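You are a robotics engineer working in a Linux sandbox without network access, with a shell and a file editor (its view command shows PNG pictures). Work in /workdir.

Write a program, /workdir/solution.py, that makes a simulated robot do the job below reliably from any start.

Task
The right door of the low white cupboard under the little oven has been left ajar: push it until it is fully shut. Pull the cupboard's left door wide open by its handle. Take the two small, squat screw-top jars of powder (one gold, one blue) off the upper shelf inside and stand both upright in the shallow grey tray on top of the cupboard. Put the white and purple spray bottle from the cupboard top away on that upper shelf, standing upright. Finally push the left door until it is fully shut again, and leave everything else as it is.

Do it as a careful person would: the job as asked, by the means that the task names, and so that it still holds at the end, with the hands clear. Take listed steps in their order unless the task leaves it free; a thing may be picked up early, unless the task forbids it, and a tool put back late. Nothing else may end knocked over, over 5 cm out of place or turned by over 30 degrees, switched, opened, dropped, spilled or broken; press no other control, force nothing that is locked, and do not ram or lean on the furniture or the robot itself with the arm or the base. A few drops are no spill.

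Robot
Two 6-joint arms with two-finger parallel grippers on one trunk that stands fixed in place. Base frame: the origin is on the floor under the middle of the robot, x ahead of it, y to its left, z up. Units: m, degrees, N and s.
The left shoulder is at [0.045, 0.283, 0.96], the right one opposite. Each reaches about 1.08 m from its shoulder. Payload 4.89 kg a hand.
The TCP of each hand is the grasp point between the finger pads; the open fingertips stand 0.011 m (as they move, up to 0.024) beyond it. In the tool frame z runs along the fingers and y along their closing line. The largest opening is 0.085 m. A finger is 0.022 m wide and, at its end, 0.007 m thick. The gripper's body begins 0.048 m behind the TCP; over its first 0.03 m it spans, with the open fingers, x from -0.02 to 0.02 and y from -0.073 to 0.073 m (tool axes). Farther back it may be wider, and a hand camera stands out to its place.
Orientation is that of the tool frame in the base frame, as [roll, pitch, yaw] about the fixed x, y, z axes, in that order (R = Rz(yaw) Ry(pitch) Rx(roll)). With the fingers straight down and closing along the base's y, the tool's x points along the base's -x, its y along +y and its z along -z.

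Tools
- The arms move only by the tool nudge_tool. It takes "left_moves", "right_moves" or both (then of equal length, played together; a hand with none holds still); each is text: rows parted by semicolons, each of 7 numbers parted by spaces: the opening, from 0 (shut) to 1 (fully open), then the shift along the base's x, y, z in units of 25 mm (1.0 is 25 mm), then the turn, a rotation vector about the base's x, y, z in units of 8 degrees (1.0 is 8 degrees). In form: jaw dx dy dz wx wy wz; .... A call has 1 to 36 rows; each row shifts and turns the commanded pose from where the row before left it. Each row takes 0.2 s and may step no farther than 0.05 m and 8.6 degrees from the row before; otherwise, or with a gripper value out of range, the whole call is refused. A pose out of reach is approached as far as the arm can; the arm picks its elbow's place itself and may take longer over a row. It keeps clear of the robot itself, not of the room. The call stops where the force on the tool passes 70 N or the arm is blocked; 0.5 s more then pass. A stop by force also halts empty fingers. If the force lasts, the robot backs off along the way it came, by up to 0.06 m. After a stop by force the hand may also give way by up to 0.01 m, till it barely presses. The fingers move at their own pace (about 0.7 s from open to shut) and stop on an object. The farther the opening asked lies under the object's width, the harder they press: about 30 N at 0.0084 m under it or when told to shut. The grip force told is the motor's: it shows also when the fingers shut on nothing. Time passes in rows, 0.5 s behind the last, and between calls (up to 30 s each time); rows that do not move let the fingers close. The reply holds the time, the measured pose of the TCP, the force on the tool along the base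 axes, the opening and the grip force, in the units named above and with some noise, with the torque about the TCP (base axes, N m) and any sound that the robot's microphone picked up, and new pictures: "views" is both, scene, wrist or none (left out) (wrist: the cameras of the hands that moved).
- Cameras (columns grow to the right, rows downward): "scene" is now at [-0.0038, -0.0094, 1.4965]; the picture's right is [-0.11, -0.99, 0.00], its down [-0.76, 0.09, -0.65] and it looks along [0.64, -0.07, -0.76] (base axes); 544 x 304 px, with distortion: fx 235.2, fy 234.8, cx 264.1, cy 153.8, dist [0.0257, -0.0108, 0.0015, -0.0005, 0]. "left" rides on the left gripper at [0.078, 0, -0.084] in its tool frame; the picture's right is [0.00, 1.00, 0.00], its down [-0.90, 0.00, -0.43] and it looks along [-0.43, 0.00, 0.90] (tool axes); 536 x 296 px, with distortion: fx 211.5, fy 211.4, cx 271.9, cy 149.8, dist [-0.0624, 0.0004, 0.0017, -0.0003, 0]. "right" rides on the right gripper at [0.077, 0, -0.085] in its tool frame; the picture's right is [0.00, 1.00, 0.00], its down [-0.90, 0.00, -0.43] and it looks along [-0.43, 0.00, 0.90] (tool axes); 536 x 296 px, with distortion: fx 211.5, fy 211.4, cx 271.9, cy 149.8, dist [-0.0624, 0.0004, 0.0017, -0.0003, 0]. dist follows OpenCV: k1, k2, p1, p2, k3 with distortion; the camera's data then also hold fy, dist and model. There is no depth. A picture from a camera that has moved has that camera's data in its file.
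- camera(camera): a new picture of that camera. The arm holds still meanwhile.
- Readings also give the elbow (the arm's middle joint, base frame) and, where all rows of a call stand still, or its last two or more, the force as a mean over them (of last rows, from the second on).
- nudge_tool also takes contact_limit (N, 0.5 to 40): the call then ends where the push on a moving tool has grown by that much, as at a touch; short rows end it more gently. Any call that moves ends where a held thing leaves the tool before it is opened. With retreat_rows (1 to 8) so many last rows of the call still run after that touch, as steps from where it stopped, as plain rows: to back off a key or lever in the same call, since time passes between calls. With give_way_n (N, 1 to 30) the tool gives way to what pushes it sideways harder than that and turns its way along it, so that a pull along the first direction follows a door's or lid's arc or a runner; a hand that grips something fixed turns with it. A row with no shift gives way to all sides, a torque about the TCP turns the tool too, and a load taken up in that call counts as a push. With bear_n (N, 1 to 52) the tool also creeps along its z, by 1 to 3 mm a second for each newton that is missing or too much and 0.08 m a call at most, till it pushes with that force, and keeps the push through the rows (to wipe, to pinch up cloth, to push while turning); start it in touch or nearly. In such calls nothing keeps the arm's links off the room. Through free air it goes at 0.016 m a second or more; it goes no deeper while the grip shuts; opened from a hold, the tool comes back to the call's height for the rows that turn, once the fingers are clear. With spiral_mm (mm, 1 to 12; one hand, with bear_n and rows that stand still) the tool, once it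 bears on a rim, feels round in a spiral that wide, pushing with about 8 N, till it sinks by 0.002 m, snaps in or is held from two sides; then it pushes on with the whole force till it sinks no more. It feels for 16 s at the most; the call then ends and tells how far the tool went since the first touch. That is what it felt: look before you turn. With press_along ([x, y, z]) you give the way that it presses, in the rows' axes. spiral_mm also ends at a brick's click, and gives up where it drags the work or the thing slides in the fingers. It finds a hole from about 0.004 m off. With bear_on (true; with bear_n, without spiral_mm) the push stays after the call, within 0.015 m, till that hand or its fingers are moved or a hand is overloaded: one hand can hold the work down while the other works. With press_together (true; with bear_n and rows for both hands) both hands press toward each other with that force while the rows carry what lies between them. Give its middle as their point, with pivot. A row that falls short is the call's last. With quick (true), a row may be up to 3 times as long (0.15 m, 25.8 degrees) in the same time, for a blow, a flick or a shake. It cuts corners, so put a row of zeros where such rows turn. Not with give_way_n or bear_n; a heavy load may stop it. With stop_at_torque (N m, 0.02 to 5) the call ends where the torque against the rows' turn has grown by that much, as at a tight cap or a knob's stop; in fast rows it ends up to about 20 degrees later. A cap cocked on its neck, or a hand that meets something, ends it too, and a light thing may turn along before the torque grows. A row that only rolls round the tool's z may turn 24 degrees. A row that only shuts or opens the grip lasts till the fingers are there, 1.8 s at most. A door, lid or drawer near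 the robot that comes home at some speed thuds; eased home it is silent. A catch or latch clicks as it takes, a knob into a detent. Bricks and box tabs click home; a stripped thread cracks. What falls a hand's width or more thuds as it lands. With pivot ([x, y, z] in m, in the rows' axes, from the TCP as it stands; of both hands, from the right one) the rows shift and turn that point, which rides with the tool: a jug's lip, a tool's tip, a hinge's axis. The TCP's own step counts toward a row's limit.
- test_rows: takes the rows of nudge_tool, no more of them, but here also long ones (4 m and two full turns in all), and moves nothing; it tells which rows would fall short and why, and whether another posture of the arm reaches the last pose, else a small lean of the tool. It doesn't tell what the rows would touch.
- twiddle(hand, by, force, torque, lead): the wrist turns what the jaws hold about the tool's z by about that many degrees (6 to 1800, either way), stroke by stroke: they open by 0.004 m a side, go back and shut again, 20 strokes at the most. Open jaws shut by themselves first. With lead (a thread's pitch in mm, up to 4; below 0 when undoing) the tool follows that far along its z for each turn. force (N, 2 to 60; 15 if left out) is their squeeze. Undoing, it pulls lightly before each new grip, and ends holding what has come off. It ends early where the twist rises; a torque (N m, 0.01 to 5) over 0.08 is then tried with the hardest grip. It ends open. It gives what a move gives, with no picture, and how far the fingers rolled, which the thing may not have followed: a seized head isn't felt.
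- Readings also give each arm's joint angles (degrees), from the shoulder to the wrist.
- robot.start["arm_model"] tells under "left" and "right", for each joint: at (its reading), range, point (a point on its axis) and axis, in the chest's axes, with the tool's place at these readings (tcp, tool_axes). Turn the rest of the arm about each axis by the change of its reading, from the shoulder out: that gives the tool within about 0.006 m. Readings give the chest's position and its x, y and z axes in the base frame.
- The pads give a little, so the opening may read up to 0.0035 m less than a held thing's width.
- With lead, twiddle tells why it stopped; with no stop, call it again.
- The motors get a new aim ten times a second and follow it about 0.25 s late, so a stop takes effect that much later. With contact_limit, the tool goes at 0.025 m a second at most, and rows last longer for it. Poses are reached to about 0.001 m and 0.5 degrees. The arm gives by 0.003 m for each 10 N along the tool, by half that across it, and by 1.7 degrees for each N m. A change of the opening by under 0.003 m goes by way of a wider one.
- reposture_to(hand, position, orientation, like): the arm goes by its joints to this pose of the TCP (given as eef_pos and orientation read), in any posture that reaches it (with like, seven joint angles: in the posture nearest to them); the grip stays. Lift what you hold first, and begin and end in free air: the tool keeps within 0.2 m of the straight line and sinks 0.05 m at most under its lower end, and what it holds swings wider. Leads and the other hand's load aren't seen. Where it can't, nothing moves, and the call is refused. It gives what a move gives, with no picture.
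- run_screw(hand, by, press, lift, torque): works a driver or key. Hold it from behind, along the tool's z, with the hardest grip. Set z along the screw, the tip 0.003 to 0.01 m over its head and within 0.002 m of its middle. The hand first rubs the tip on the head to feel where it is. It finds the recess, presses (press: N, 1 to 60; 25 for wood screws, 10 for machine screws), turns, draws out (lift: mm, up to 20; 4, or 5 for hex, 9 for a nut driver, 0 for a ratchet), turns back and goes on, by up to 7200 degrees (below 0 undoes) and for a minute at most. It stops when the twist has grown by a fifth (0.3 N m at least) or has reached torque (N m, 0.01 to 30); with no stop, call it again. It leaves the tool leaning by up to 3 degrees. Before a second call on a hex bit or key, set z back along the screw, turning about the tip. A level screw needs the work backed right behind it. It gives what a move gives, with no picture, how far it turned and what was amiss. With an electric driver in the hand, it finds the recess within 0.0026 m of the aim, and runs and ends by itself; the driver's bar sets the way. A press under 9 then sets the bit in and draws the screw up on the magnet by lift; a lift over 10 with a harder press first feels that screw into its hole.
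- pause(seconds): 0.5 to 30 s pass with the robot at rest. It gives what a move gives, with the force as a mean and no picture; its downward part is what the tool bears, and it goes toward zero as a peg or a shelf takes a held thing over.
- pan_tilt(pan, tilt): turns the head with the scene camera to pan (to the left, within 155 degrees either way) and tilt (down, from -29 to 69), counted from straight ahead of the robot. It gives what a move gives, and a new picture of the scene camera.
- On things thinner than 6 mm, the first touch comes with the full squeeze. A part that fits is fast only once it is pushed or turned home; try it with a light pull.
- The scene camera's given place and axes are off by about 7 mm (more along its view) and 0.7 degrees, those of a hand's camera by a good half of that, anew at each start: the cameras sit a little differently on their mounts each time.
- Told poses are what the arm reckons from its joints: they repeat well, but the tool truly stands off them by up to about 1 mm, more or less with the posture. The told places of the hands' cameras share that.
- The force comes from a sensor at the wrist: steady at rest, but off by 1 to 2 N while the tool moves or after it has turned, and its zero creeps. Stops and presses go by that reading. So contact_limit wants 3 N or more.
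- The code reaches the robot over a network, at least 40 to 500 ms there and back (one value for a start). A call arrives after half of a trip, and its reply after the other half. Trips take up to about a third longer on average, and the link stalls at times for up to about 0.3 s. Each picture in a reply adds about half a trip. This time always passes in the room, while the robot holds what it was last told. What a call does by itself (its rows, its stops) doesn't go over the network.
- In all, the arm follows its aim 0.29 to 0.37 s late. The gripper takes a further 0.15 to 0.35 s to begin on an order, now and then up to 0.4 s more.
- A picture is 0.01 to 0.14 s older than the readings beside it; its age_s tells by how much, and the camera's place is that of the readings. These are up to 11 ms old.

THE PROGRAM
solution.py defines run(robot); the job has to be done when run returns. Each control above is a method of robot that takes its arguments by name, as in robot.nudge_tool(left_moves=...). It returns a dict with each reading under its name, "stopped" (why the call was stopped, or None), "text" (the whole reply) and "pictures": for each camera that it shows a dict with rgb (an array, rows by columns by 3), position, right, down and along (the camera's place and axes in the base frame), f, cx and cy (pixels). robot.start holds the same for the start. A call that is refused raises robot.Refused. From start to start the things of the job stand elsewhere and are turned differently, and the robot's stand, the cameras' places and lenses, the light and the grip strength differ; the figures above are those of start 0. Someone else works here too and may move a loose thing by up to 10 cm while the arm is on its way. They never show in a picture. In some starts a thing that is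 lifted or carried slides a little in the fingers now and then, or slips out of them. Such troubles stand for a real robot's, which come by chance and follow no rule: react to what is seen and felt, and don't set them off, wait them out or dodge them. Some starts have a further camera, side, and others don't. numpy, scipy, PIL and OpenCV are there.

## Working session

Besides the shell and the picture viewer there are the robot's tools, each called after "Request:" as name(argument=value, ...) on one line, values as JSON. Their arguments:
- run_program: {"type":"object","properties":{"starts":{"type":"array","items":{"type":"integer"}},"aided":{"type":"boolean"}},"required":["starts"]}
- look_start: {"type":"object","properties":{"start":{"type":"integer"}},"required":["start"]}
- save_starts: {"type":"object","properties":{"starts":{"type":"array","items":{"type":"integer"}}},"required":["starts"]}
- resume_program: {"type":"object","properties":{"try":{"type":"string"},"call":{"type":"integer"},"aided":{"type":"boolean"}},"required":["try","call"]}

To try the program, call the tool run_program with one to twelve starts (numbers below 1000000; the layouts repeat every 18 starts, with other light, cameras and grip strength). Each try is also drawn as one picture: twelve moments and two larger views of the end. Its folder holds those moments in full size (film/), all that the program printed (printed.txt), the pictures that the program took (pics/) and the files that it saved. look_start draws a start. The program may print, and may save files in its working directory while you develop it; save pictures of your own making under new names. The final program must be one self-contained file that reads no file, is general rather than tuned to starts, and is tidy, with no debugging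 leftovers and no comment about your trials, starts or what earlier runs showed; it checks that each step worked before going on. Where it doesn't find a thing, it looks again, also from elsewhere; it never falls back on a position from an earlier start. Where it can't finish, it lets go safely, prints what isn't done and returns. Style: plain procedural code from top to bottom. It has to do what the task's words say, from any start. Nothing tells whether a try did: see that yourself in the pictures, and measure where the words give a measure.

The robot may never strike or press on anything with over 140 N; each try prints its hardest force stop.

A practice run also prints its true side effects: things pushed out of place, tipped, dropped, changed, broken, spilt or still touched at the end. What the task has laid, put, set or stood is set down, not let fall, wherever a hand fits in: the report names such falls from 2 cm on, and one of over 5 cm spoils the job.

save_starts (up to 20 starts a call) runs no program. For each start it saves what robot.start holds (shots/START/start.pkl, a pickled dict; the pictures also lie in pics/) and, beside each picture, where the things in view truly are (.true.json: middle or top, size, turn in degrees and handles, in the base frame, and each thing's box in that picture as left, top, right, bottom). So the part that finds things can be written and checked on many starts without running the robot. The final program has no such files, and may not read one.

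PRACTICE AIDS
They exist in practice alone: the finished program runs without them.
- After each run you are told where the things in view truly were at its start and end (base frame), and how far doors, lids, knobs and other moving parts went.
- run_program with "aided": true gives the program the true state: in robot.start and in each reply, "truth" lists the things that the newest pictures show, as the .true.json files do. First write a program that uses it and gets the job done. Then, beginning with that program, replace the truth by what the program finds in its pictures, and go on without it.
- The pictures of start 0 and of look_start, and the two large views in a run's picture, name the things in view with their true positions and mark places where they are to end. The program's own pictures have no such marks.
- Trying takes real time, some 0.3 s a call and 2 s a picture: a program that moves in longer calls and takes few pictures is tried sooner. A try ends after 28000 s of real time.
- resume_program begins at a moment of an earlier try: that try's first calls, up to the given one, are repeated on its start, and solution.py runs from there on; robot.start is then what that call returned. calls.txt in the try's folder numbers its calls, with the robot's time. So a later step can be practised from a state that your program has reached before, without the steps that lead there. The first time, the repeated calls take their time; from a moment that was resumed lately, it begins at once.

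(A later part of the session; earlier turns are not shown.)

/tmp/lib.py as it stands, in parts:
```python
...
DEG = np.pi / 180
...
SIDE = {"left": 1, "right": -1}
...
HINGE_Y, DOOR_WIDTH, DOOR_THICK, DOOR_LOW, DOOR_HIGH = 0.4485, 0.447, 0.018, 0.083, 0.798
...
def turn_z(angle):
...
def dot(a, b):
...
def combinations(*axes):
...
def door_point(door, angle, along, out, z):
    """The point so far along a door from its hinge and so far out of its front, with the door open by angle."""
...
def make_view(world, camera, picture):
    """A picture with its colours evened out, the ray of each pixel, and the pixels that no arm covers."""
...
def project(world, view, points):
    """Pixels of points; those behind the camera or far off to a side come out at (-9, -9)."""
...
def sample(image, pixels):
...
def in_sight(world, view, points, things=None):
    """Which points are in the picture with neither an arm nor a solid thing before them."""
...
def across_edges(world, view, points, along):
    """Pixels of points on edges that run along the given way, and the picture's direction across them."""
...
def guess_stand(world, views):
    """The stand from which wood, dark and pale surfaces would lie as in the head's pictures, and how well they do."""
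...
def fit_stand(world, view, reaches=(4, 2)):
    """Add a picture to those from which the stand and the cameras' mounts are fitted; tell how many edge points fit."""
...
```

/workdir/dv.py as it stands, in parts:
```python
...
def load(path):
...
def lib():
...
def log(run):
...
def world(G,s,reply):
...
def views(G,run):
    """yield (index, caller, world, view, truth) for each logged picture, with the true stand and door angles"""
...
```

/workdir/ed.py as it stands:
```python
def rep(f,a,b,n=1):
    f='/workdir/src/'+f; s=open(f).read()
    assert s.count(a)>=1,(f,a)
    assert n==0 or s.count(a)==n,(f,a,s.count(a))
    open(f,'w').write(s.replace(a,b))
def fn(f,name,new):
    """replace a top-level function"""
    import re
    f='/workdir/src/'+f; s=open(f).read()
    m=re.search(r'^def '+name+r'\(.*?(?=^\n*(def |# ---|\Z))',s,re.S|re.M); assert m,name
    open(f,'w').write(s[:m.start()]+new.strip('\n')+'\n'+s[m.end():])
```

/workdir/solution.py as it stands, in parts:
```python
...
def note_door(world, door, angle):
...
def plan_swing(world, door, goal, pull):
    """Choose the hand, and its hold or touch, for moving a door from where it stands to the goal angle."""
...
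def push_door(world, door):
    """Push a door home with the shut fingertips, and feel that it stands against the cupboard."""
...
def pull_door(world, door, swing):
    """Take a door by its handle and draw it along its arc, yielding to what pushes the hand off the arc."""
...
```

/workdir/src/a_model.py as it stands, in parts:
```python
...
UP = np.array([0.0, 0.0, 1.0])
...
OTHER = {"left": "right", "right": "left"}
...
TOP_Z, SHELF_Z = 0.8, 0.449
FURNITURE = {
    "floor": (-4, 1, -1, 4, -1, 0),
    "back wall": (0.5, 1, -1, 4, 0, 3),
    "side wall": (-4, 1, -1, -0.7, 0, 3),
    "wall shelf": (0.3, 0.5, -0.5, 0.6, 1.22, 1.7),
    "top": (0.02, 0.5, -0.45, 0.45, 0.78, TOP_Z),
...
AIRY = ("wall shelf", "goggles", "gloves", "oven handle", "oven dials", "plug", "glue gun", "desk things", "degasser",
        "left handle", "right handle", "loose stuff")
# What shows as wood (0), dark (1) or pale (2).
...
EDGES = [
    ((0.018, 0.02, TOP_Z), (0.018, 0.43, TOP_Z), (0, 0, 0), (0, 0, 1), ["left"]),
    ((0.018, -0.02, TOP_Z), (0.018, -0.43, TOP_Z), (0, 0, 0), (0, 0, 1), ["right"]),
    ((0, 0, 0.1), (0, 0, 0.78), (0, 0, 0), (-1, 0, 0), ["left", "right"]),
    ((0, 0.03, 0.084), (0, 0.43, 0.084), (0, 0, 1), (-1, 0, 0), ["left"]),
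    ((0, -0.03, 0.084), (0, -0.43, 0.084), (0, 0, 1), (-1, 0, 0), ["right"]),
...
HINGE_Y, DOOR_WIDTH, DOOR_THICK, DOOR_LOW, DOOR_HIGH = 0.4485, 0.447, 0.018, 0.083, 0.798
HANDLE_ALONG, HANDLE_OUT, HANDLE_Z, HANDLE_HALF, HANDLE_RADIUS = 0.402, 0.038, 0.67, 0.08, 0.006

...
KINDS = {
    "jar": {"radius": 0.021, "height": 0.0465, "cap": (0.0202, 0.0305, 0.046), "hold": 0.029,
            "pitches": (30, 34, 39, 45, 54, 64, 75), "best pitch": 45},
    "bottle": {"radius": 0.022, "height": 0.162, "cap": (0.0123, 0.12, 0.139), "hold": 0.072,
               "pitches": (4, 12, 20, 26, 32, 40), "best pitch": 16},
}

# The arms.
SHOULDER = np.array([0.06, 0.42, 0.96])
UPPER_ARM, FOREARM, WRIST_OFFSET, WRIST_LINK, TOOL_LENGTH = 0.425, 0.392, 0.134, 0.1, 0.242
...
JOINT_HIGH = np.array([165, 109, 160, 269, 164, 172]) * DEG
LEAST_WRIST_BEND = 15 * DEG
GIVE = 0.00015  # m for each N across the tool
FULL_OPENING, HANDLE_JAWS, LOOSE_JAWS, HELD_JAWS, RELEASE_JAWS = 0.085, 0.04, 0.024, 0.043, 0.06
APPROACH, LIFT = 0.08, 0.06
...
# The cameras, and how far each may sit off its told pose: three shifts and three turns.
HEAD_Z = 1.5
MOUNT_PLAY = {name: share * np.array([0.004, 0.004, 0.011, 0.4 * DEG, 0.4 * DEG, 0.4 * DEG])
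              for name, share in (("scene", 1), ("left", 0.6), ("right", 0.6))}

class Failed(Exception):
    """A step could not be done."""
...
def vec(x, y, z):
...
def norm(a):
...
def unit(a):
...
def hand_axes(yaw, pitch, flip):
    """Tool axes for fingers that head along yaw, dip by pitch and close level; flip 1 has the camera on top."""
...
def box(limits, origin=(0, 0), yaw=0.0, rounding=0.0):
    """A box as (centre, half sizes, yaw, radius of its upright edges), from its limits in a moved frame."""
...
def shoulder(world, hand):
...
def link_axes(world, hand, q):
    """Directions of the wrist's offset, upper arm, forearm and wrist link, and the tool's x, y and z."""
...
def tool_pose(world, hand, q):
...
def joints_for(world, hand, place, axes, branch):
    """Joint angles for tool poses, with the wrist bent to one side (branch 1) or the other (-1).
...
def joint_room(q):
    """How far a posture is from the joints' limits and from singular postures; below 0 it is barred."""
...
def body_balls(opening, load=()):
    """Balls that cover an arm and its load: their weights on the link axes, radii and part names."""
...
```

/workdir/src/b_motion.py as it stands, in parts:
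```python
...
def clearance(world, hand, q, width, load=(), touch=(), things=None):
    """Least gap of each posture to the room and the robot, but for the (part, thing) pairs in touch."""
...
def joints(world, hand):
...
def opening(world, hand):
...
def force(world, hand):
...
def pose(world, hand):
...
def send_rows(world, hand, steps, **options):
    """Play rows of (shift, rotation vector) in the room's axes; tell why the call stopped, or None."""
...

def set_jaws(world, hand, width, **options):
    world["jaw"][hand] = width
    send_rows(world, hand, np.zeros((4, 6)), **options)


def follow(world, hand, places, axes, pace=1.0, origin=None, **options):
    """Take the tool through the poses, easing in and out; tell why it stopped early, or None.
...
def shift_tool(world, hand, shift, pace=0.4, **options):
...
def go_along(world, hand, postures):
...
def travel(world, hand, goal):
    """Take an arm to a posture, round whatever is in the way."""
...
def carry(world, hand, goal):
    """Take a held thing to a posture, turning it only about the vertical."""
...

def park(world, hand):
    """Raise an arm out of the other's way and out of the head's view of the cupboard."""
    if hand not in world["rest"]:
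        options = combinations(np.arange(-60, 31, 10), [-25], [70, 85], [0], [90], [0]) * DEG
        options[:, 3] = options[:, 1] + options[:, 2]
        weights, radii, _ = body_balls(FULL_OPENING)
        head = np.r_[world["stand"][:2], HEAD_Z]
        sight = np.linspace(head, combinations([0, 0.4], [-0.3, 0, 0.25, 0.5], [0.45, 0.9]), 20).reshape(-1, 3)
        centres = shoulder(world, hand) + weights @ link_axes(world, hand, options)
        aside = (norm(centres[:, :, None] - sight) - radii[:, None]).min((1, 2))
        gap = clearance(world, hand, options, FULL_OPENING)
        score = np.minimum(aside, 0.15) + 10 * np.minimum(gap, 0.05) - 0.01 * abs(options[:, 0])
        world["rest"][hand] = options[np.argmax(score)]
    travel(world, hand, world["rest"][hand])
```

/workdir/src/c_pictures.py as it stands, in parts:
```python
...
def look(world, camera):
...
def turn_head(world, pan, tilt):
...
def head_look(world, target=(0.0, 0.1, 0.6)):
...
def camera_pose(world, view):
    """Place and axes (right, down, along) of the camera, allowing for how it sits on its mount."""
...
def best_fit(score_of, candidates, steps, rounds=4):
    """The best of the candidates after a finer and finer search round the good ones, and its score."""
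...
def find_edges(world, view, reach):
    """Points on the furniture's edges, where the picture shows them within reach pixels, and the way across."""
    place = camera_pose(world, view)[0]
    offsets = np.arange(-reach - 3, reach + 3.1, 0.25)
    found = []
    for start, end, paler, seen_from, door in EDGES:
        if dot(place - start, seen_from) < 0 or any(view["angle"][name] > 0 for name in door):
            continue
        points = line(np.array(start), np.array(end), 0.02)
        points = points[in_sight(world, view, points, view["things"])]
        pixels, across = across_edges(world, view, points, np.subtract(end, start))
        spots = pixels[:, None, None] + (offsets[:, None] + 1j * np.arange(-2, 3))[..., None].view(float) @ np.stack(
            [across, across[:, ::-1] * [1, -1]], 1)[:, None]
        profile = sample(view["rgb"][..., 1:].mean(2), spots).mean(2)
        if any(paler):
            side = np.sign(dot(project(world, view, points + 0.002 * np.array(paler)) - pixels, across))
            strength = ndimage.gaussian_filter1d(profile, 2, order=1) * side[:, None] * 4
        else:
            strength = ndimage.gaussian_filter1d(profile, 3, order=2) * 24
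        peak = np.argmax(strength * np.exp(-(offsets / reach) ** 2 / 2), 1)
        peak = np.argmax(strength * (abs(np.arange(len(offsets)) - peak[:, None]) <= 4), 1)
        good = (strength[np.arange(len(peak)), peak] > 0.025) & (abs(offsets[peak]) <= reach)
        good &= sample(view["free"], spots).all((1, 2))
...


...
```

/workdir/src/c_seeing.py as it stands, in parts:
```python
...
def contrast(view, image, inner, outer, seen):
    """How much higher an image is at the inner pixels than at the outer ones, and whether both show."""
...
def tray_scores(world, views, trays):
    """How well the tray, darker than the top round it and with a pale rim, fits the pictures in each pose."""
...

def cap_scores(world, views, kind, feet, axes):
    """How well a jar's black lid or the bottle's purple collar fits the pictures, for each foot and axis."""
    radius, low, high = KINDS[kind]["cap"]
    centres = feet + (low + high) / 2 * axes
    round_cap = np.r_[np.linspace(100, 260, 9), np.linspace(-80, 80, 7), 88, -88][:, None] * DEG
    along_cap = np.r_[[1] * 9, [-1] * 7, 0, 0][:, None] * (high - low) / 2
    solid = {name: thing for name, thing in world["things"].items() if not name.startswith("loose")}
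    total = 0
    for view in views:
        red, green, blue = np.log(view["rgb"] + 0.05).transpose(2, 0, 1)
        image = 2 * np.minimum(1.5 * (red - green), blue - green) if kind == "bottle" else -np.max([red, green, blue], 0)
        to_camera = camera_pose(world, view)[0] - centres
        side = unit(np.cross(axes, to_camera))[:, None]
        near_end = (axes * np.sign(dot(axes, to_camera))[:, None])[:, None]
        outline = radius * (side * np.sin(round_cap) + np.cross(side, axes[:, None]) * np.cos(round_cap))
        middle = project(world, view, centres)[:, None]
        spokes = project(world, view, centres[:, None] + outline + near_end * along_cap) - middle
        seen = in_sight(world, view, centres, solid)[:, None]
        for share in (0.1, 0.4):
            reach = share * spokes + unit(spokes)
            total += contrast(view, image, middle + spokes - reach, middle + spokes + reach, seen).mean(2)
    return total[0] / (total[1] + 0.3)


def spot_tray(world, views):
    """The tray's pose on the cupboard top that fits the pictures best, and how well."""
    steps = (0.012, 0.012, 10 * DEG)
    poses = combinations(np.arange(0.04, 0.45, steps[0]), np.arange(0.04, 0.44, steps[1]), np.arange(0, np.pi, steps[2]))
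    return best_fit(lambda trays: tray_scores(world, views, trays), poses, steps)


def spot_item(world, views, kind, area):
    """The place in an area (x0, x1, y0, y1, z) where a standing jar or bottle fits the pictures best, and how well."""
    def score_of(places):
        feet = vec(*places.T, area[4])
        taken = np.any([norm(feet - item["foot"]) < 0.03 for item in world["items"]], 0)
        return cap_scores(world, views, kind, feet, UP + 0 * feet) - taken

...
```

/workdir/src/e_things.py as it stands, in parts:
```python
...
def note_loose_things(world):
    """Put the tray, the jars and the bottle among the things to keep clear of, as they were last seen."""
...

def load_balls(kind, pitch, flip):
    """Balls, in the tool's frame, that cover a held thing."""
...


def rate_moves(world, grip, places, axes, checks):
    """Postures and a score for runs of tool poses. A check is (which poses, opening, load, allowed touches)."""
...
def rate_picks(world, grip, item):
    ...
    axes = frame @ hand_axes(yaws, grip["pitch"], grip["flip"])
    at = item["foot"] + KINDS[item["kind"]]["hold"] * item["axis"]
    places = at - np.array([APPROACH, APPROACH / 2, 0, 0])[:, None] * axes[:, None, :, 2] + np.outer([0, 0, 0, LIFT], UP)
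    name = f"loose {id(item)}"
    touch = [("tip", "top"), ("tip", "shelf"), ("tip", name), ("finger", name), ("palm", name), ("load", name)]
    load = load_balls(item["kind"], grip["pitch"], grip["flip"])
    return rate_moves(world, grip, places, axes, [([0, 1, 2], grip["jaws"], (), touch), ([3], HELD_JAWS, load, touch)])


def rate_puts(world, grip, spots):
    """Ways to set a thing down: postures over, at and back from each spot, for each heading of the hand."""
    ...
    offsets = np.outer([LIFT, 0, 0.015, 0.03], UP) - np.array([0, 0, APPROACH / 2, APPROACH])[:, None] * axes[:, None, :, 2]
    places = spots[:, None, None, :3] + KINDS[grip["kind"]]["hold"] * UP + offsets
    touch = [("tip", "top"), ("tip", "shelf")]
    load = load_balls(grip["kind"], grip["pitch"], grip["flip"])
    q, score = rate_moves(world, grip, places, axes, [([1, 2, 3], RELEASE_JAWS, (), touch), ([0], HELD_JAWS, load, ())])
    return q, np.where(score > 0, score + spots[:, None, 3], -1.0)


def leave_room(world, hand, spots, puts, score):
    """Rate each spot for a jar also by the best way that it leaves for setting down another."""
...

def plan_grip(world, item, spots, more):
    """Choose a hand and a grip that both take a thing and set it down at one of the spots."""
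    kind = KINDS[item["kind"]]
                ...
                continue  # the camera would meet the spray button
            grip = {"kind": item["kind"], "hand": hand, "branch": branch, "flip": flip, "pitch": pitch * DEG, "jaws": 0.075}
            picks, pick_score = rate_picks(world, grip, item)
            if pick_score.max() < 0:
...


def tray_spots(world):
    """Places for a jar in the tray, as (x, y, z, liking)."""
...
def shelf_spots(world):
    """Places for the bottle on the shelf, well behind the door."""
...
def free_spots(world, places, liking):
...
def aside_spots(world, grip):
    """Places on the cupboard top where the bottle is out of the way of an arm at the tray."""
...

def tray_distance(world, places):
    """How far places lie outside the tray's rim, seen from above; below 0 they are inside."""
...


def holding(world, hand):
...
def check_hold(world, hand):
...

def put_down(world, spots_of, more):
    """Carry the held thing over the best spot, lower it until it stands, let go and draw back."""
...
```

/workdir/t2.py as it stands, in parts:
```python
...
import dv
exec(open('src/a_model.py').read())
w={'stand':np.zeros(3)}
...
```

```bash
cd /workdir && python3 - <<'E'
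from ed import *
fn('c_seeing.py','door_angle','''
def door_angle(world, view, door):
    """The angle at which a door's outline and plain face fit a picture, or None where none does."""
    red, green, blue = np.log(view["rgb"]).transpose(2, 0, 1)
    slopes = [ndimage.gaussian_filter((green + blue) / 2, 0.8, order=order) for order in ((0, 1), (1, 0))]
    marked = (np.hypot(*slopes) > 0.03) | (ndimage.gaussian_filter(red - blue, 1.5) > 0.4)
    solid = {name: thing for name, thing in world["things"].items() if name != door + " door"}
    angles = np.arange(0, 110, 0.25)[:, None] * DEG
    along, z = combinations(np.linspace(0.04, 0.36, 9), np.linspace(0.13, 0.75, 60)).T
    face = door_point(door, angles, along, -DOOR_THICK / 2, z)
    score = -2 * (sample(marked, project(world, view, face)) & in_sight(world, view, face, solid)).mean(1)
    score *= np.minimum(np.ptp(project(world, view, face[:, 30::60])[..., 0], axis=1) / 30, 1) ** 2
    for start, end in [((0.1, DOOR_HIGH), (0.44, DOOR_HIGH)), ((0.1, DOOR_LOW), (0.44, DOOR_LOW)),
                       ((DOOR_WIDTH, 0.1), (DOOR_WIDTH, 0.78))]:
        along, z = np.linspace(start, end, 30).T
        for out in (0, -DOOR_THICK):
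            points = door_point(door, angles, along, out, z)
            pixels, across = across_edges(world, view, points, points[:, -1:] - points[:, :1])
            slope = np.stack([sample(image, pixels) for image in slopes], -1)
            edge = np.maximum(abs(dot(slope, across)) - 2 * abs(dot(slope[..., ::-1] * [1, -1], across)), 0)
            score += np.where(in_sight(world, view, points, solid), edge / (edge + 0.02), 0.1).mean(1) / 6
    if "DEBUG" in globals(): return angles[:, 0], score
    angle = angles[np.argmax(score), 0]
    return None if score.max() < 0.25 else angle if angle > 5 * DEG else 0.0
''')
E
cat > t10.py <<'E'
from dv import *
import dv,time,sys
G=lib();G['DEBUG']=1;globals().update(G)
def ev(w,v):
    o=''
    for d in SIDE:
        a,s=door_angle(w,v,d);near=abs(a-w['angle'][d])<5*DEG;k=np.argmax(s-9*~near)
        o+=f" {d[0]}{w['angle'][d]/DEG:.0f}{(a[k]-w['angle'][d])/DEG:+.0f} {s[k]*100:.0f}/{s[~near].max()*100:.0f}"+'!'*int(s[k]<s[~near].max()+.03)
    return o
for run in sys.argv[1:]:
    o=run;last=None
    for i,nm,w,v,T in views(G,run):
        if i==0: continue
        if i<25: fit_stand(w,v,(10,5,2))
        if v['camera']=='scene' and last!=(last:=str(w['angle'])): o+=' |'+ev(w,v)
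    print(o)
for s in range(18):
    d=pickle.load(open(f'shots/{s}/start.pkl','rb'));w=world(G,s,d);v=make_view(w,'scene',d['pictures']['scene']);st=w['stand'];w['stand']=guess_stand(w,[v])[0]
    n=fit_stand(w,v,(10,6,4,2));R=lambda c:turn_z(w['stand'][2])@c+[w['stand'][0],w['stand'][1],0]
    print(s,n,((R(turn_z(-st[2])@[-st[0],.2-st[1],0])-[0,.2,0])*1e3).round()[:2],ev(w,v),end=' || ')
E
time python3 t10.py 005_start1 004_start2 005_start12 005_start16 005_start3
```

```text
005_start1 | l0+1 68/46 r20+0 66/29 | l0+0 47/32 r-0+1 56/37 | l94-0 55/24 r-0+1 58/34 | l-0+1 48/31 r-0+1 56/36
004_start2 | l0+2 66/50 r20+1 65/41 | l0+2 43/31 r-0+2 37/23 | l94-1 30/15 r-0+2 56/39
005_start12 | l0+1 57/33 r20-0 54/13 | l0+1 50/35 r-0+2 52/29 | l90-0 44/21 r-0+1 60/28 | l-0+1 50/34 r-0+2 52/29
005_start16 | l0+0 63/35 r20+0 61/13 | l0+1 53/38 r-0+1 49/34 | l95-0 51/20 r-0+1 58/33 | l-0+1 52/39 r-0+1 49/34
005_start3 | l0+0 62/32 r20+0 58/16 | l0+2 47/34 r-0+3 42/28 | l94+0 48/25 r-0+2 55/30
0 161 [ 6. -6.]  l0+0 65/38 r20+0 60/23 || 1 164 [-8. 10.]  l0+1 70/46 r20+1 66/29 || 2 57 [ 9. 10.]  l0+1 15/22! r20-1 60/44 || 3 178 [-18.   5.]  l0+1 60/38 r20-0 51/21 || 4 159 [8. 7.]  l0+1 63/48 r20+1 71/37 || 5 174 [ 1. -3.]  l0+1 54/40 r20+0 69/32 || 6 177 [17.  8.]  l0+0 64/35 r20-1 59/35 || 7 169 [6. 7.]  l0+1 70/45 r20+0 64/28 || 8 173 [-2. -9.]  l0+1 63/41 r20-0 59/17 || 9 156 [ 4. -5.]  l0+1 67/38 r20+0 59/23 || 10 177 [-3.  2.]  l0+0 67/31 r20-0 51/16 || 11 169 [ 1. -6.]  l0+1 67/34 r20-1 55/20 || 12 179 [ 1. -4.]  l0+1 57/32 r20+1 50/11 || 13 161 [ 4. -1.]  l0+1 68/45 r20+0 61/24 || 14 144 [ 4. -2.]  l0+1 68/42 r20+0 58/30 || 15 171 [-0. -7.]  l0+1 69/48 r20+1 70/34 || 16 156 [-2.  2.]  l0+1 65/36 r20+0 62/14 || 17 185 [2. 9.]  l0+1 68/43 r20-0 59/24 || 
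real	0m42.982s
user	0m46.977s
sys	0m0.366s
```

```bash
cd /workdir && python3 - <<'E'
from ed import *
rep('c_seeing.py','''    if "DEBUG" in globals(): return angles[:, 0], score\n''','')
fn('c_seeing.py','cap_scores','''
def cap_scores(world, views, kind, feet, axes):
    """How well a jar's black lid or the bottle's purple collar fits the pictures, for each foot and axis."""
    radius, low, high = KINDS[kind]["cap"]
    centres = feet + (low + high) / 2 * axes
    far_rim = np.array([100, 120, 140, 160, 180] if kind == "jar" else [100, 115])
    round_cap = np.r_[far_rim, -far_rim, np.linspace(-80, 80, 7), 88, -88][:, None] * DEG
    along_cap = np.r_[[1] * 2 * len(far_rim), [-1] * 7, 0, 0][:, None] * (high - low) / 2
    solid = {name: thing for name, thing in world["things"].items() if not name.startswith("loose")}
    total = 0
    for view in views:
        red, green, blue = np.log(view["rgb"] + 0.05).transpose(2, 0, 1)
        image = 2.5 * np.minimum(1.5 * (red - green), blue - green) if kind == "bottle" else -np.maximum(red, blue)
        to_camera = camera_pose(world, view)[0] - centres
        side = unit(np.cross(axes, to_camera))[:, None]
        near_end = (axes * np.sign(dot(axes, to_camera))[:, None])[:, None]
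        outline = radius * (side * np.sin(round_cap) + np.cross(side, axes[:, None]) * np.cos(round_cap))
        middle = project(world, view, centres)[:, None]
        spokes = project(world, view, centres[:, None] + outline + near_end * along_cap) - middle
        seen = in_sight(world, view, centres, solid)[:, None]
        for share in (0.1, 0.4):
            reach = share * spokes + unit(spokes)
            total += contrast(view, image, middle + spokes - reach, middle + spokes + reach, seen)
    fit = total[0].mean(1) / (total[1].mean(1) + 0.3)
    uneven = abs(total[0] - fit[:, None] * total[1]).mean(1) / (total[1].mean(1) + 1e-9)
    return fit - 0.7 * uneven
''')
fn('c_seeing.py','spot_tray','''
def spot_tray(world, views):
    """The tray's pose (x, y, yaw) on the cupboard top, or None where the pictures do not show it."""
    steps = (0.012, 0.012, 10 * DEG)
    poses = combinations(np.arange(0.04, 0.45, steps[0]), np.arange(0.04, 0.44, steps[1]), np.arange(0, np.pi, steps[2]))
    tray, score = best_fit(lambda trays: tray_scores(world, views, trays), poses, steps)
    trace("tray", tray, score)
    return tray if score > 0.33 else None


def same_tray(a, b):
    return norm(a[:2] - b[:2]) + 0.06 * abs(np.sin(a[2] - b[2])) < 0.012
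''')
fn('c_seeing.py','spot_item','''
def spot_item(world, views, kind, area, others=()):
    """A jar or bottle, not among the others, that stands in an area (x0, x1, y0, y1, z), or None."""
    def score_of(places):
        feet = vec(*places.T, area[4])
        taken = np.any([norm(feet - item["foot"]) < 0.035 for item in others], 0)
        return cap_scores(world, views, kind, feet, UP + 0 * feet) - taken

    places = combinations(np.arange(area[0], area[1], 0.005), np.arange(area[2], area[3], 0.005))
    place, score = best_fit(score_of, places, (0.005, 0.005))
    trace(kind, views[-1]["camera"], np.r_[place, area[4]], score)
    enough = 0.1 if kind == "bottle" and views[-1]["camera"] == "scene" else 0.3
    return {"kind": kind, "foot": np.r_[place, area[4]], "axis": UP} if score > enough else None


def spot_again(world, view, item, reach):
    """A thing as a new picture shows it, or None where it is not within reach of its last place."""
    x, y, z = item["foot"]
    found = spot_item(world, [view], item["kind"], (x - 0.02, x + 0.021, y - 0.02, y + 0.021, z))
    return found if found and norm(found["foot"] - item["foot"]) < reach else None


def close_look(world, target, distance, dip, hands=tuple(SIDE), heading=0, flip=1):
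    """A hand camera's picture of a place, from as near to the wanted side as an arm gets, or None."""
    options = combinations(np.arange(-70, 71, 10), [-10, 0, 10], [0, 0.07, 0.15, 0.3], [1, -1], [1, -1])
    turn, tilt, farther, flips, branch = options.T
    axes = hand_axes((heading + turn) * DEG, (dip + tilt - 15 * flips) * DEG, flips)
    places = target - (distance + farther[:, None]) * (axes @ CLEAR_SIGHT) - axes @ HAND_CAMERA
    liking = 0.02 * flips * flip - 0.0003 * abs(turn) - 0.0005 * abs(tilt) - 0.1 * farther
    plans = []
    for hand in hands:
        q = joints_for(world, hand, places, axes, branch)
        gap = np.where(joint_room(q) > 0.05, clearance(world, hand, q, FULL_OPENING), -1)
        score = liking + np.minimum(gap, 0.06) + 0.01 * branch * np.sign(joints(world, hand)[4]) - (gap < 0.03)
        plans.append((score.max(), hand, q[np.argmax(score)]))
    score, hand, posture = max(plans, key=lambda plan: plan[0])
    if score < -0.5:
        return None
    park(world, OTHER[hand])
    set_jaws(world, hand, FULL_OPENING)
    travel(world, hand, posture)
    return look(world, hand)


def overview(world):
    """The head's picture of the cupboard, with both arms out of the way; it keeps the doors' angles up to date."""
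    for hand in SIDE:
        park(world, hand)
    view = head_look(world)
    for door in SIDE:
        angle = door_angle(world, view, door)
        trace(door, "door", angle and angle / DEG)
        if angle is not None and (door not in world["angle"] or abs(angle - world["angle"][door]) > (2 if angle else 6) * DEG):
            note_door(world, door, angle)
    return view


def find_cupboard(world):
    """Raise both arms, look round for the cupboard, and measure its place and its doors with all three cameras."""
    for hand in SIDE if not world["rest"] else ():
        go_along(world, hand, np.linspace(joints(world, hand), RAISED, 20))
    pan, views = world["reply"]["head pan, tilt"][0], []
    for turn in (0, 50, -50, 100, -100):
        views.append(turn_head(world, pan + turn, 42))
        world["stand"], world["views"] = guess_stand(world, views)[0], []
        world["mount"] = {camera: np.zeros(6) for camera in MOUNT_PLAY}
        if fit_stand(world, head_look(world), (10, 6, 4, 2)) > 60:
            break
    else:
        raise Failed("the cupboard is not to be seen")
    world["things"]["unseen doors"] = box((-0.3, 0.02, -0.45, 0.45, DOOR_LOW, DOOR_HIGH))
    fit_stand(world, overview(world), (6, 4, 2))
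    for door in set(SIDE) - set(world["angle"]):
        view = close_look(world, (-0.1, 0.2 * SIDE[door], 0.6), 0.7, 50)
        angle = view and door_angle(world, view, door)
        if angle is None:
            raise Failed(f"the {door} door is not to be seen")
        note_door(world, door, angle)
    del world["things"]["unseen doors"]
    for hand in SIDE:
        for flip in (-1, 1):
            view = close_look(world, (0.12, 0.22, TOP_Z), 0.42, 52, [hand], flip=flip)
            if view:
                fit_stand(world, view, (10, 5, 2))
                trace("stand", world["stand"])


def take_stock(world, jars=2):
    """See that the tray, the bottle and so many jars are where they were last seen, or else find them anew."""
    view = overview(world)
    wanted = {"bottle": 1, "jar": jars}
    if len(world["items"]) > jars and all(spot_again(world, view, item, 0.015) for item in world["items"]):
        return
    items, tray = [], None
    for heading in (0, 35, -35):
        for area, target, distance, dip in SEARCH_AREAS:
            view = close_look(world, target, distance, dip, heading=heading)
            for kind in wanted if view else ():
                while wanted[kind] and (item := spot_item(world, [view], kind, area, items)):
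                    items.append(item)
                    wanted[kind] -= 1
            if view and tray is None and area[4] == TOP_Z:
                tray = spot_tray({**world, "items": items}, [view])
            if tray is not None and not any(wanted.values()):
                world["items"], world["tray"] = items, tray
                return note_loose_things(world)
    raise Failed("not found: " + ", ".join([kind for kind in wanted if wanted[kind]] + ["tray"] * (tray is None)))
''')
rep('c_pictures.py','any(view["angle"][name] > 0 for name in door)','any(view["angle"].get(door) != 0 for door in doors)')
rep('c_pictures.py','seen_from, door in EDGES','seen_from, doors in EDGES')
rep('a_model.py','"loose stuff")','"loose stuff", "unseen doors")')
rep('a_model.py','''HEAD_Z = 1.5
''','''HEAD_Z = 1.5
HAND_CAMERA, CLEAR_SIGHT = np.array([0.078, 0, -0.084]), np.array([-0.26, 0, 0.966])
''')
rep('a_model.py','''LEAST_WRIST_BEND = 15 * DEG
''','''LEAST_WRIST_BEND = 15 * DEG
RAISED = np.array([0, -25, 70, 45, 90, 0]) * DEG
''')
rep('a_model.py','''
# The arms.''','''# Where things are looked for: an area (x0, x1, y0, y1, z), and the aim, distance and dip of a hand camera.
SEARCH_AREAS = [((0.0, 0.48, -0.05, 0.46, TOP_Z), (0.2, 0.24, 0.83), 0.42, 55),
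                ((0.02, 0.45, -0.05, 0.42, SHELF_Z), (0.12, 0.2, 0.47), 0.3, 38)]

# The arms.''')
fn('b_motion.py','park','''
def park(world, hand):
    """Raise an arm out of the other's way and out of the head's view of the cupboard."""
    if hand not in world["rest"]:
        options = RAISED + combinations(np.arange(-60, 31, 10), [0, -15]) * DEG @ [[1, 0, 0, 0, 0, 0], [0, 1, 0, 1, 0, 0]]
        weights, radii, _ = body_balls(FULL_OPENING)
        marks = combinations([-0.3, 0, 0.2, 0.4], [-0.3, 0, 0.15, 0.3, 0.45], [0.45, 0.9])
        sight = np.linspace(np.r_[world["stand"][:2], HEAD_Z], marks, 20)
        centres = shoulder(world, hand) + weights @ link_axes(world, hand, options)
        aside = (norm(centres[:, :, None, None] - sight) - radii[:, None, None]).min((1, 2))
        gap = clearance(world, hand, options, FULL_OPENING)
        score = np.clip(aside, 0, 0.06).mean(1) + 10 * np.minimum(gap, 0.05) - 0.002 * norm(options - RAISED)
        world["rest"][hand] = options[np.argmax(score - (joint_room(options) < 0))]
    travel(world, hand, world["rest"][hand])
''')
fn('b_motion.py','set_jaws','''
def set_jaws(world, hand, width):
    if width != world["jaw"][hand] or width > opening(world, hand) + 0.003:
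        world["jaw"][hand] = width
        send_rows(world, hand, np.zeros((4, 6)))
''')
# grips with a shortfall
fn('e_things.py','load_balls','''
def load_balls(grip):
    """Balls, in the tool's frame, that cover a held thing."""
    radius, height = KINDS[grip["kind"]]["radius"], KINDS[grip["kind"]]["height"]
    up = hand_axes(0.0, grip["pitch"], grip["flip"])[2]
    return [(*(up * (z - grip["hold"]) + grip["short"] * UP), radius + 0.003)
            for z in np.linspace(0.018, height - 0.018, int(height / 0.03) + 1)]
''')
rep('e_things.py','''    at = item["foot"] + KINDS[item["kind"]]["hold"] * item["axis"]
''','''    at = item["foot"] + grip["hold"] * item["axis"] - grip["short"] * axes[:, None, :, 2]
''')
rep('e_things.py','''    load = load_balls(item["kind"], grip["pitch"], grip["flip"])
    return rate_moves(world, grip, places, axes, [([0, 1, 2], grip["jaws"], (), touch), ([3], HELD_JAWS, load, touch)])''','''    checks = [([0, 1, 2], grip["jaws"], (), touch), ([3], HELD_JAWS, load_balls(grip), touch)]
    return rate_moves(world, grip, places, axes, checks)''')
rep('e_things.py','''KINDS[grip["kind"]]["hold"] * UP + offsets
    touch = [("tip", "top"), ("tip", "shelf")]
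    load = load_balls(grip["kind"], grip["pitch"], grip["flip"])
    q, score = rate_moves(world, grip, places, axes, [([1, 2, 3], RELEASE_JAWS, (), touch), ([0], HELD_JAWS, load, ())])''','''grip["hold"] * UP - grip["short"] * axes[:, None, :, 2] + offsets
    checks = [([1, 2, 3], RELEASE_JAWS, (), [("tip", "top"), ("tip", "shelf")]), ([0], HELD_JAWS, load_balls(grip), ())]
    q, score = rate_moves(world, grip, places, axes, checks)''')
rep('e_things.py','''def plan_grip(world, item, spots, more):
    """Choose a hand and a grip that both take a thing and set it down at one of the spots."""''','''def plan_grip(world, item, spots, more=False, short=0.0):
    """Choose a hand and a grip, so far short of a thing's middle, that take it and set it down at one of the spots."""''')
rep('e_things.py','''"pitch": pitch * DEG, "jaws": 0.075}''','''"pitch": pitch * DEG,
                    "jaws": 0.075, "short": short, "hold": kind["hold"] + short * (item["kind"] == "bottle") / 2}''')
fn('e_things.py','take','''
def take(world, item, grip):
    """Grasp a thing and lift it, after seeing from close by that it is still in its place."""
    hand = grip["hand"]
    trace("take", item["kind"], hand, grip["branch"], grip["flip"], grip["pitch"] / DEG, grip["short"], grip["score"])
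    park(world, OTHER[hand])
    set_jaws(world, hand, grip["jaws"])
    travel(world, hand, grip["pick"][0])
    seen = spot_again(world, look(world, hand), item, 0.01)
    world["items"] = [other for other in world["items"] if other is not item]
    if seen is None:
        raise Failed(f"the {item['kind']} is no longer where it was")
    places, axes = tool_pose(world, hand, grip["pick"])
    off, across = seen["foot"] - item["foot"], axes[2, :, 1]
    places += (off + across * dot(off, across)) / 2
    if follow(world, hand, places[1:3], axes[1:3], 0.3, contact_limit=5):
        follow(world, hand, places[:1], axes[:1], 0.3)
        raise Failed(f"the hand met something before the {item['kind']}")
    set_jaws(world, hand, 0)
    world["load"][hand], world["grip"] = load_balls(grip), grip
    check_hold(world, hand)
    note_loose_things(world)
    peek(world, hand)
    shift_tool(world, hand, LIFT * UP, 0.2)
    check_hold(world, hand)
    peek(world, hand)
''')
fn('e_things.py','put_down','''
def hover(world, spots, more):
    """Carry the held thing over the best of the spots; give the postures for setting it down there."""
    grip = world["grip"]
    hand = grip["hand"]
    puts, score = rate_puts(world, grip, spots)
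    score = leave_room(world, hand, spots, puts, score) if more else score
    change = abs(puts[..., 0, :] - joints(world, hand))
    score = score - 0.002 * change[..., 4:].sum(-1) - (change[..., 5] > np.pi)
    if score.max(initial=-1) < -0.5:
        raise Failed(f"there is no room to set the {grip['kind']} down")
    postures = puts.reshape(-1, 4, 6)[np.argmax(score)]
    carry(world, hand, postures[0])
    check_hold(world, hand)
    return postures


def hover_over_tray(world, more):
    """Carry the held jar over the tray, following the tray wherever the hand's camera shows it."""
    hand = world["grip"]["hand"]
    for _ in range(4):
        postures = hover(world, tray_spots(world), more)
        tray = spot_tray(world, [look(world, hand)])
        if tray is not None and same_tray(tray, world["tray"]):
            return postures
        place, axes = tool_pose(world, hand, postures[0])
        backs = place + combinations([0.06, 0.1, 0.14], [0.03, 0.08, 0.13]) @ [-unit(axes[:, 2] * [1, 1, 0]), UP]
        q = joints_for(world, hand, backs, axes, world["grip"]["branch"])
        gap = np.minimum(clearance(world, hand, q, HELD_JAWS, world["load"][hand]), joint_room(q))
        carry(world, hand, q[np.argmax(np.minimum(gap, 0.02) + 0.01 * norm(backs - place))])
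        tray = spot_tray(world, [head_look(world), look(world, hand)])
        if tray is not None:
            world["tray"] = tray
            note_loose_things(world)
    raise Failed("the tray is not to be seen under the hand")


def set_down(world, postures):
    """Lower the held thing until it stands, let go, draw back and see that it has stayed upright."""
    grip = world["grip"]
    hand = grip["hand"]
    peek(world, hand)
    places, axes = tool_pose(world, hand, postures)
    if not follow(world, hand, [places[1] + 0.012 * UP], axes[1], 0.1, contact_limit=4):
        follow(world, hand, [places[1] - 0.006 * UP], axes[1], 0.025, contact_limit=3.5)
    trace("landed", pose(world, hand)[0] - places[1], force(world, hand), bool(world["reply"]["stopped"]))
    set_jaws(world, hand, RELEASE_JAWS)
    world["load"][hand], world["grip"] = (), None
    follow(world, hand, places[2:], axes[2:], 0.25)
    item = {"kind": grip["kind"], "foot": places[1] - grip["hold"] * UP + grip["short"] * axes[1, :, 2], "axis": UP}
    seen = spot_again(world, look(world, hand), item, 0.015)
    world["items"].append(item)
    note_loose_things(world)
    if seen is None:
        world["items"].pop()
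        raise Failed(f"the {item['kind']} does not stand where it was set down")
''')
rep('e_things.py','''def tray_distance(''','''def near_spots(world):
    """Free places on the cupboard top, the nearer to its front and middle the better."""
    places = combinations(np.linspace(0.06, 0.24, 7), np.linspace(0.09, 0.41, 9), [TOP_Z])
    places = places[tray_distance(world, places) > 0.04]
    return free_spots(world, places, 0.1 - 0.2 * abs(places[:, 0] - 0.1) - 0.05 * abs(places[:, 1] - 0.25))


def tray_distance(''')
E
cat > src/f_job.py <<'E'


# ---------------------------------------------------------------- the job

def shut_door(world, door):
    """Push a door shut, feel that it is home and see that it stays so."""
    if world["angle"][door] > 0 and not push_door(world, door):
        raise Failed(f"the {door} door is not home yet")
    view = overview(world)
    if world["angle"][door] > 0:
        raise Failed(f"the {door} door has come open again")
    fit_stand(world, view)


def open_left_door(world):
    take_stock(world, jars=0)
    if world["angle"]["left"] < WIDE_OPEN:
        for goal in (94, 90, 87, 84, 81):
            if swing := plan_swing(world, "left", goal * DEG, True):
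                break
        else:
            raise Failed("no hand can pull the left door")
        pull_door(world, "left", swing)
        overview(world)
    if world["angle"]["left"] < WIDE_OPEN:
        raise Failed("the left door is not wide open yet")


def jars_to_move(world):
    return [item for item in world["items"] if item["kind"] == "jar"
            and (item["axis"][2] < 0.5 or tray_distance(world, item["foot"]) > -0.018)]


def the_bottle(world):
    return next(item for item in world["items"] if item["kind"] == "bottle")


def stand_jars_in_tray(world):
    for _ in range(8):
        take_stock(world)
        jars, bottle = jars_to_move(world), the_bottle(world)
        if not jars:
            return
        jar, more = min(jars, key=lambda item: item["foot"][1]), len(jars) > 1
        grip = plan_grip(world, jar, tray_spots(world), more)
        cleared = {**world, "items": [item for item in world["items"] if item is not bottle]}
        note_loose_things(cleared)
        better = plan_grip(cleared, jar, tray_spots(cleared), more)
        if better and (grip is None or grip["score"] < better["score"] - 0.012):
            spots = aside_spots(cleared, better)
            if aside := plan_grip(world, bottle, spots):
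                take(world, bottle, aside)
                set_down(world, hover(world, spots, False))
                continue
        if grip is None:
            raise Failed("no hand can take the jar to the tray")
        take(world, jar, grip)
        set_down(world, hover_over_tray(world, more))
    raise Failed("the jars do not stay in the tray")


def stow_bottle(world):
    for _ in range(5):
        take_stock(world)
        bottle = the_bottle(world)
        if bottle["axis"][2] > 0.5 and abs(bottle["foot"][2] - SHELF_Z) < 0.01 and bottle["foot"][0] > 0.05:
            return
        spots = shelf_spots(world)
        grip = plan_grip(world, bottle, spots)
        for short in np.arange(0, 0.032, 0.002):
            if grip is None:
                spots = near_spots(world)
                grip = plan_grip(world, bottle, spots, short=short)
        if grip is None:
            raise Failed("no hand can take the bottle")
        take(world, bottle, grip)
        set_down(world, hover(world, spots, False))
    raise Failed("the bottle does not stay on the shelf")


def let_go(world):
    """Empty the hands after trouble: what is still held is set down on a free spot."""
    world["reply"] = world["robot"].pause(seconds=1)
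    if world["grip"]:
        hand = world["grip"]["hand"]
        if holding(world, hand):
            set_down(world, hover(world, np.vstack([near_spots(world), shelf_spots(world)]), False))
        else:
            world["load"][hand], world["grip"] = (), None
            set_jaws(world, hand, RELEASE_JAWS)
            peek(world, hand)
    if world["rest"]:
        overview(world)


def attempt(world, step, *arguments):
    """Do a step, starting it afresh after trouble; tell whether it is done."""
    for _ in range(6):
        try:
            step(world, *arguments)
            return True
        except (Failed, world["robot"].Refused) as trouble:
            print("Trouble:", trouble)
        try:
            let_go(world)
        except (Failed, world["robot"].Refused) as trouble:
            print("Trouble:", trouble)
    return False


def run(robot):
    world = {"robot": robot, "reply": robot.start, "rng": np.random.default_rng(0), "stand": np.zeros(3), "views": [],
             "mount": {camera: np.zeros(6) for camera in MOUNT_PLAY}, "rest": {}, "angle": {}, "items": [], "grip": None,
             "load": dict.fromkeys(SIDE, ()), "jaw": dict.fromkeys(SIDE, FULL_OPENING),
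             "things": {name: box(limits) for name, limits in FURNITURE.items()}}
    world["things"]["loose stuff"] = box((0.02, 0.45, 0.05, 0.45, TOP_Z, TOP_Z + KINDS["bottle"]["height"]))
    steps = [("find the cupboard", find_cupboard), ("shut the right door", shut_door, "right"),
             ("open the left door", open_left_door), ("stand both jars in the tray", stand_jars_in_tray),
             ("put the bottle on the shelf", stow_bottle), ("shut the left door", shut_door, "left")]
    for index, (_, step, *arguments) in enumerate(steps):
        if not attempt(world, step, *arguments):
            print("Not done:", "; ".join(name for name, *_ in steps[index:]))
            return
    print("Done.")
E
python3 - <<'E'
from ed import *
rep('a_model.py','HANDLE_ALONG, HANDLE_OUT,','WIDE_OPEN = 78 * DEG\nHANDLE_ALONG, HANDLE_OUT,')
s=open('src/z_log.py').read()
s+='''
def trace(*a):
    print('   ',*[np.round(x,3) if isinstance(x,(float,np.ndarray)) else x for x in a])
def peek(w,h): w['robot'].camera(camera=h)
'''
open('src/z_log.py','w').write(s)
s=open('dv.py').read().replace("    G={}\n","    G={'trace':lambda *a:None}\n");open('dv.py','w').write(s)
E
./build.sh src/z_log.py; wc -l solution.py
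```

```text
1398 solution.py
```

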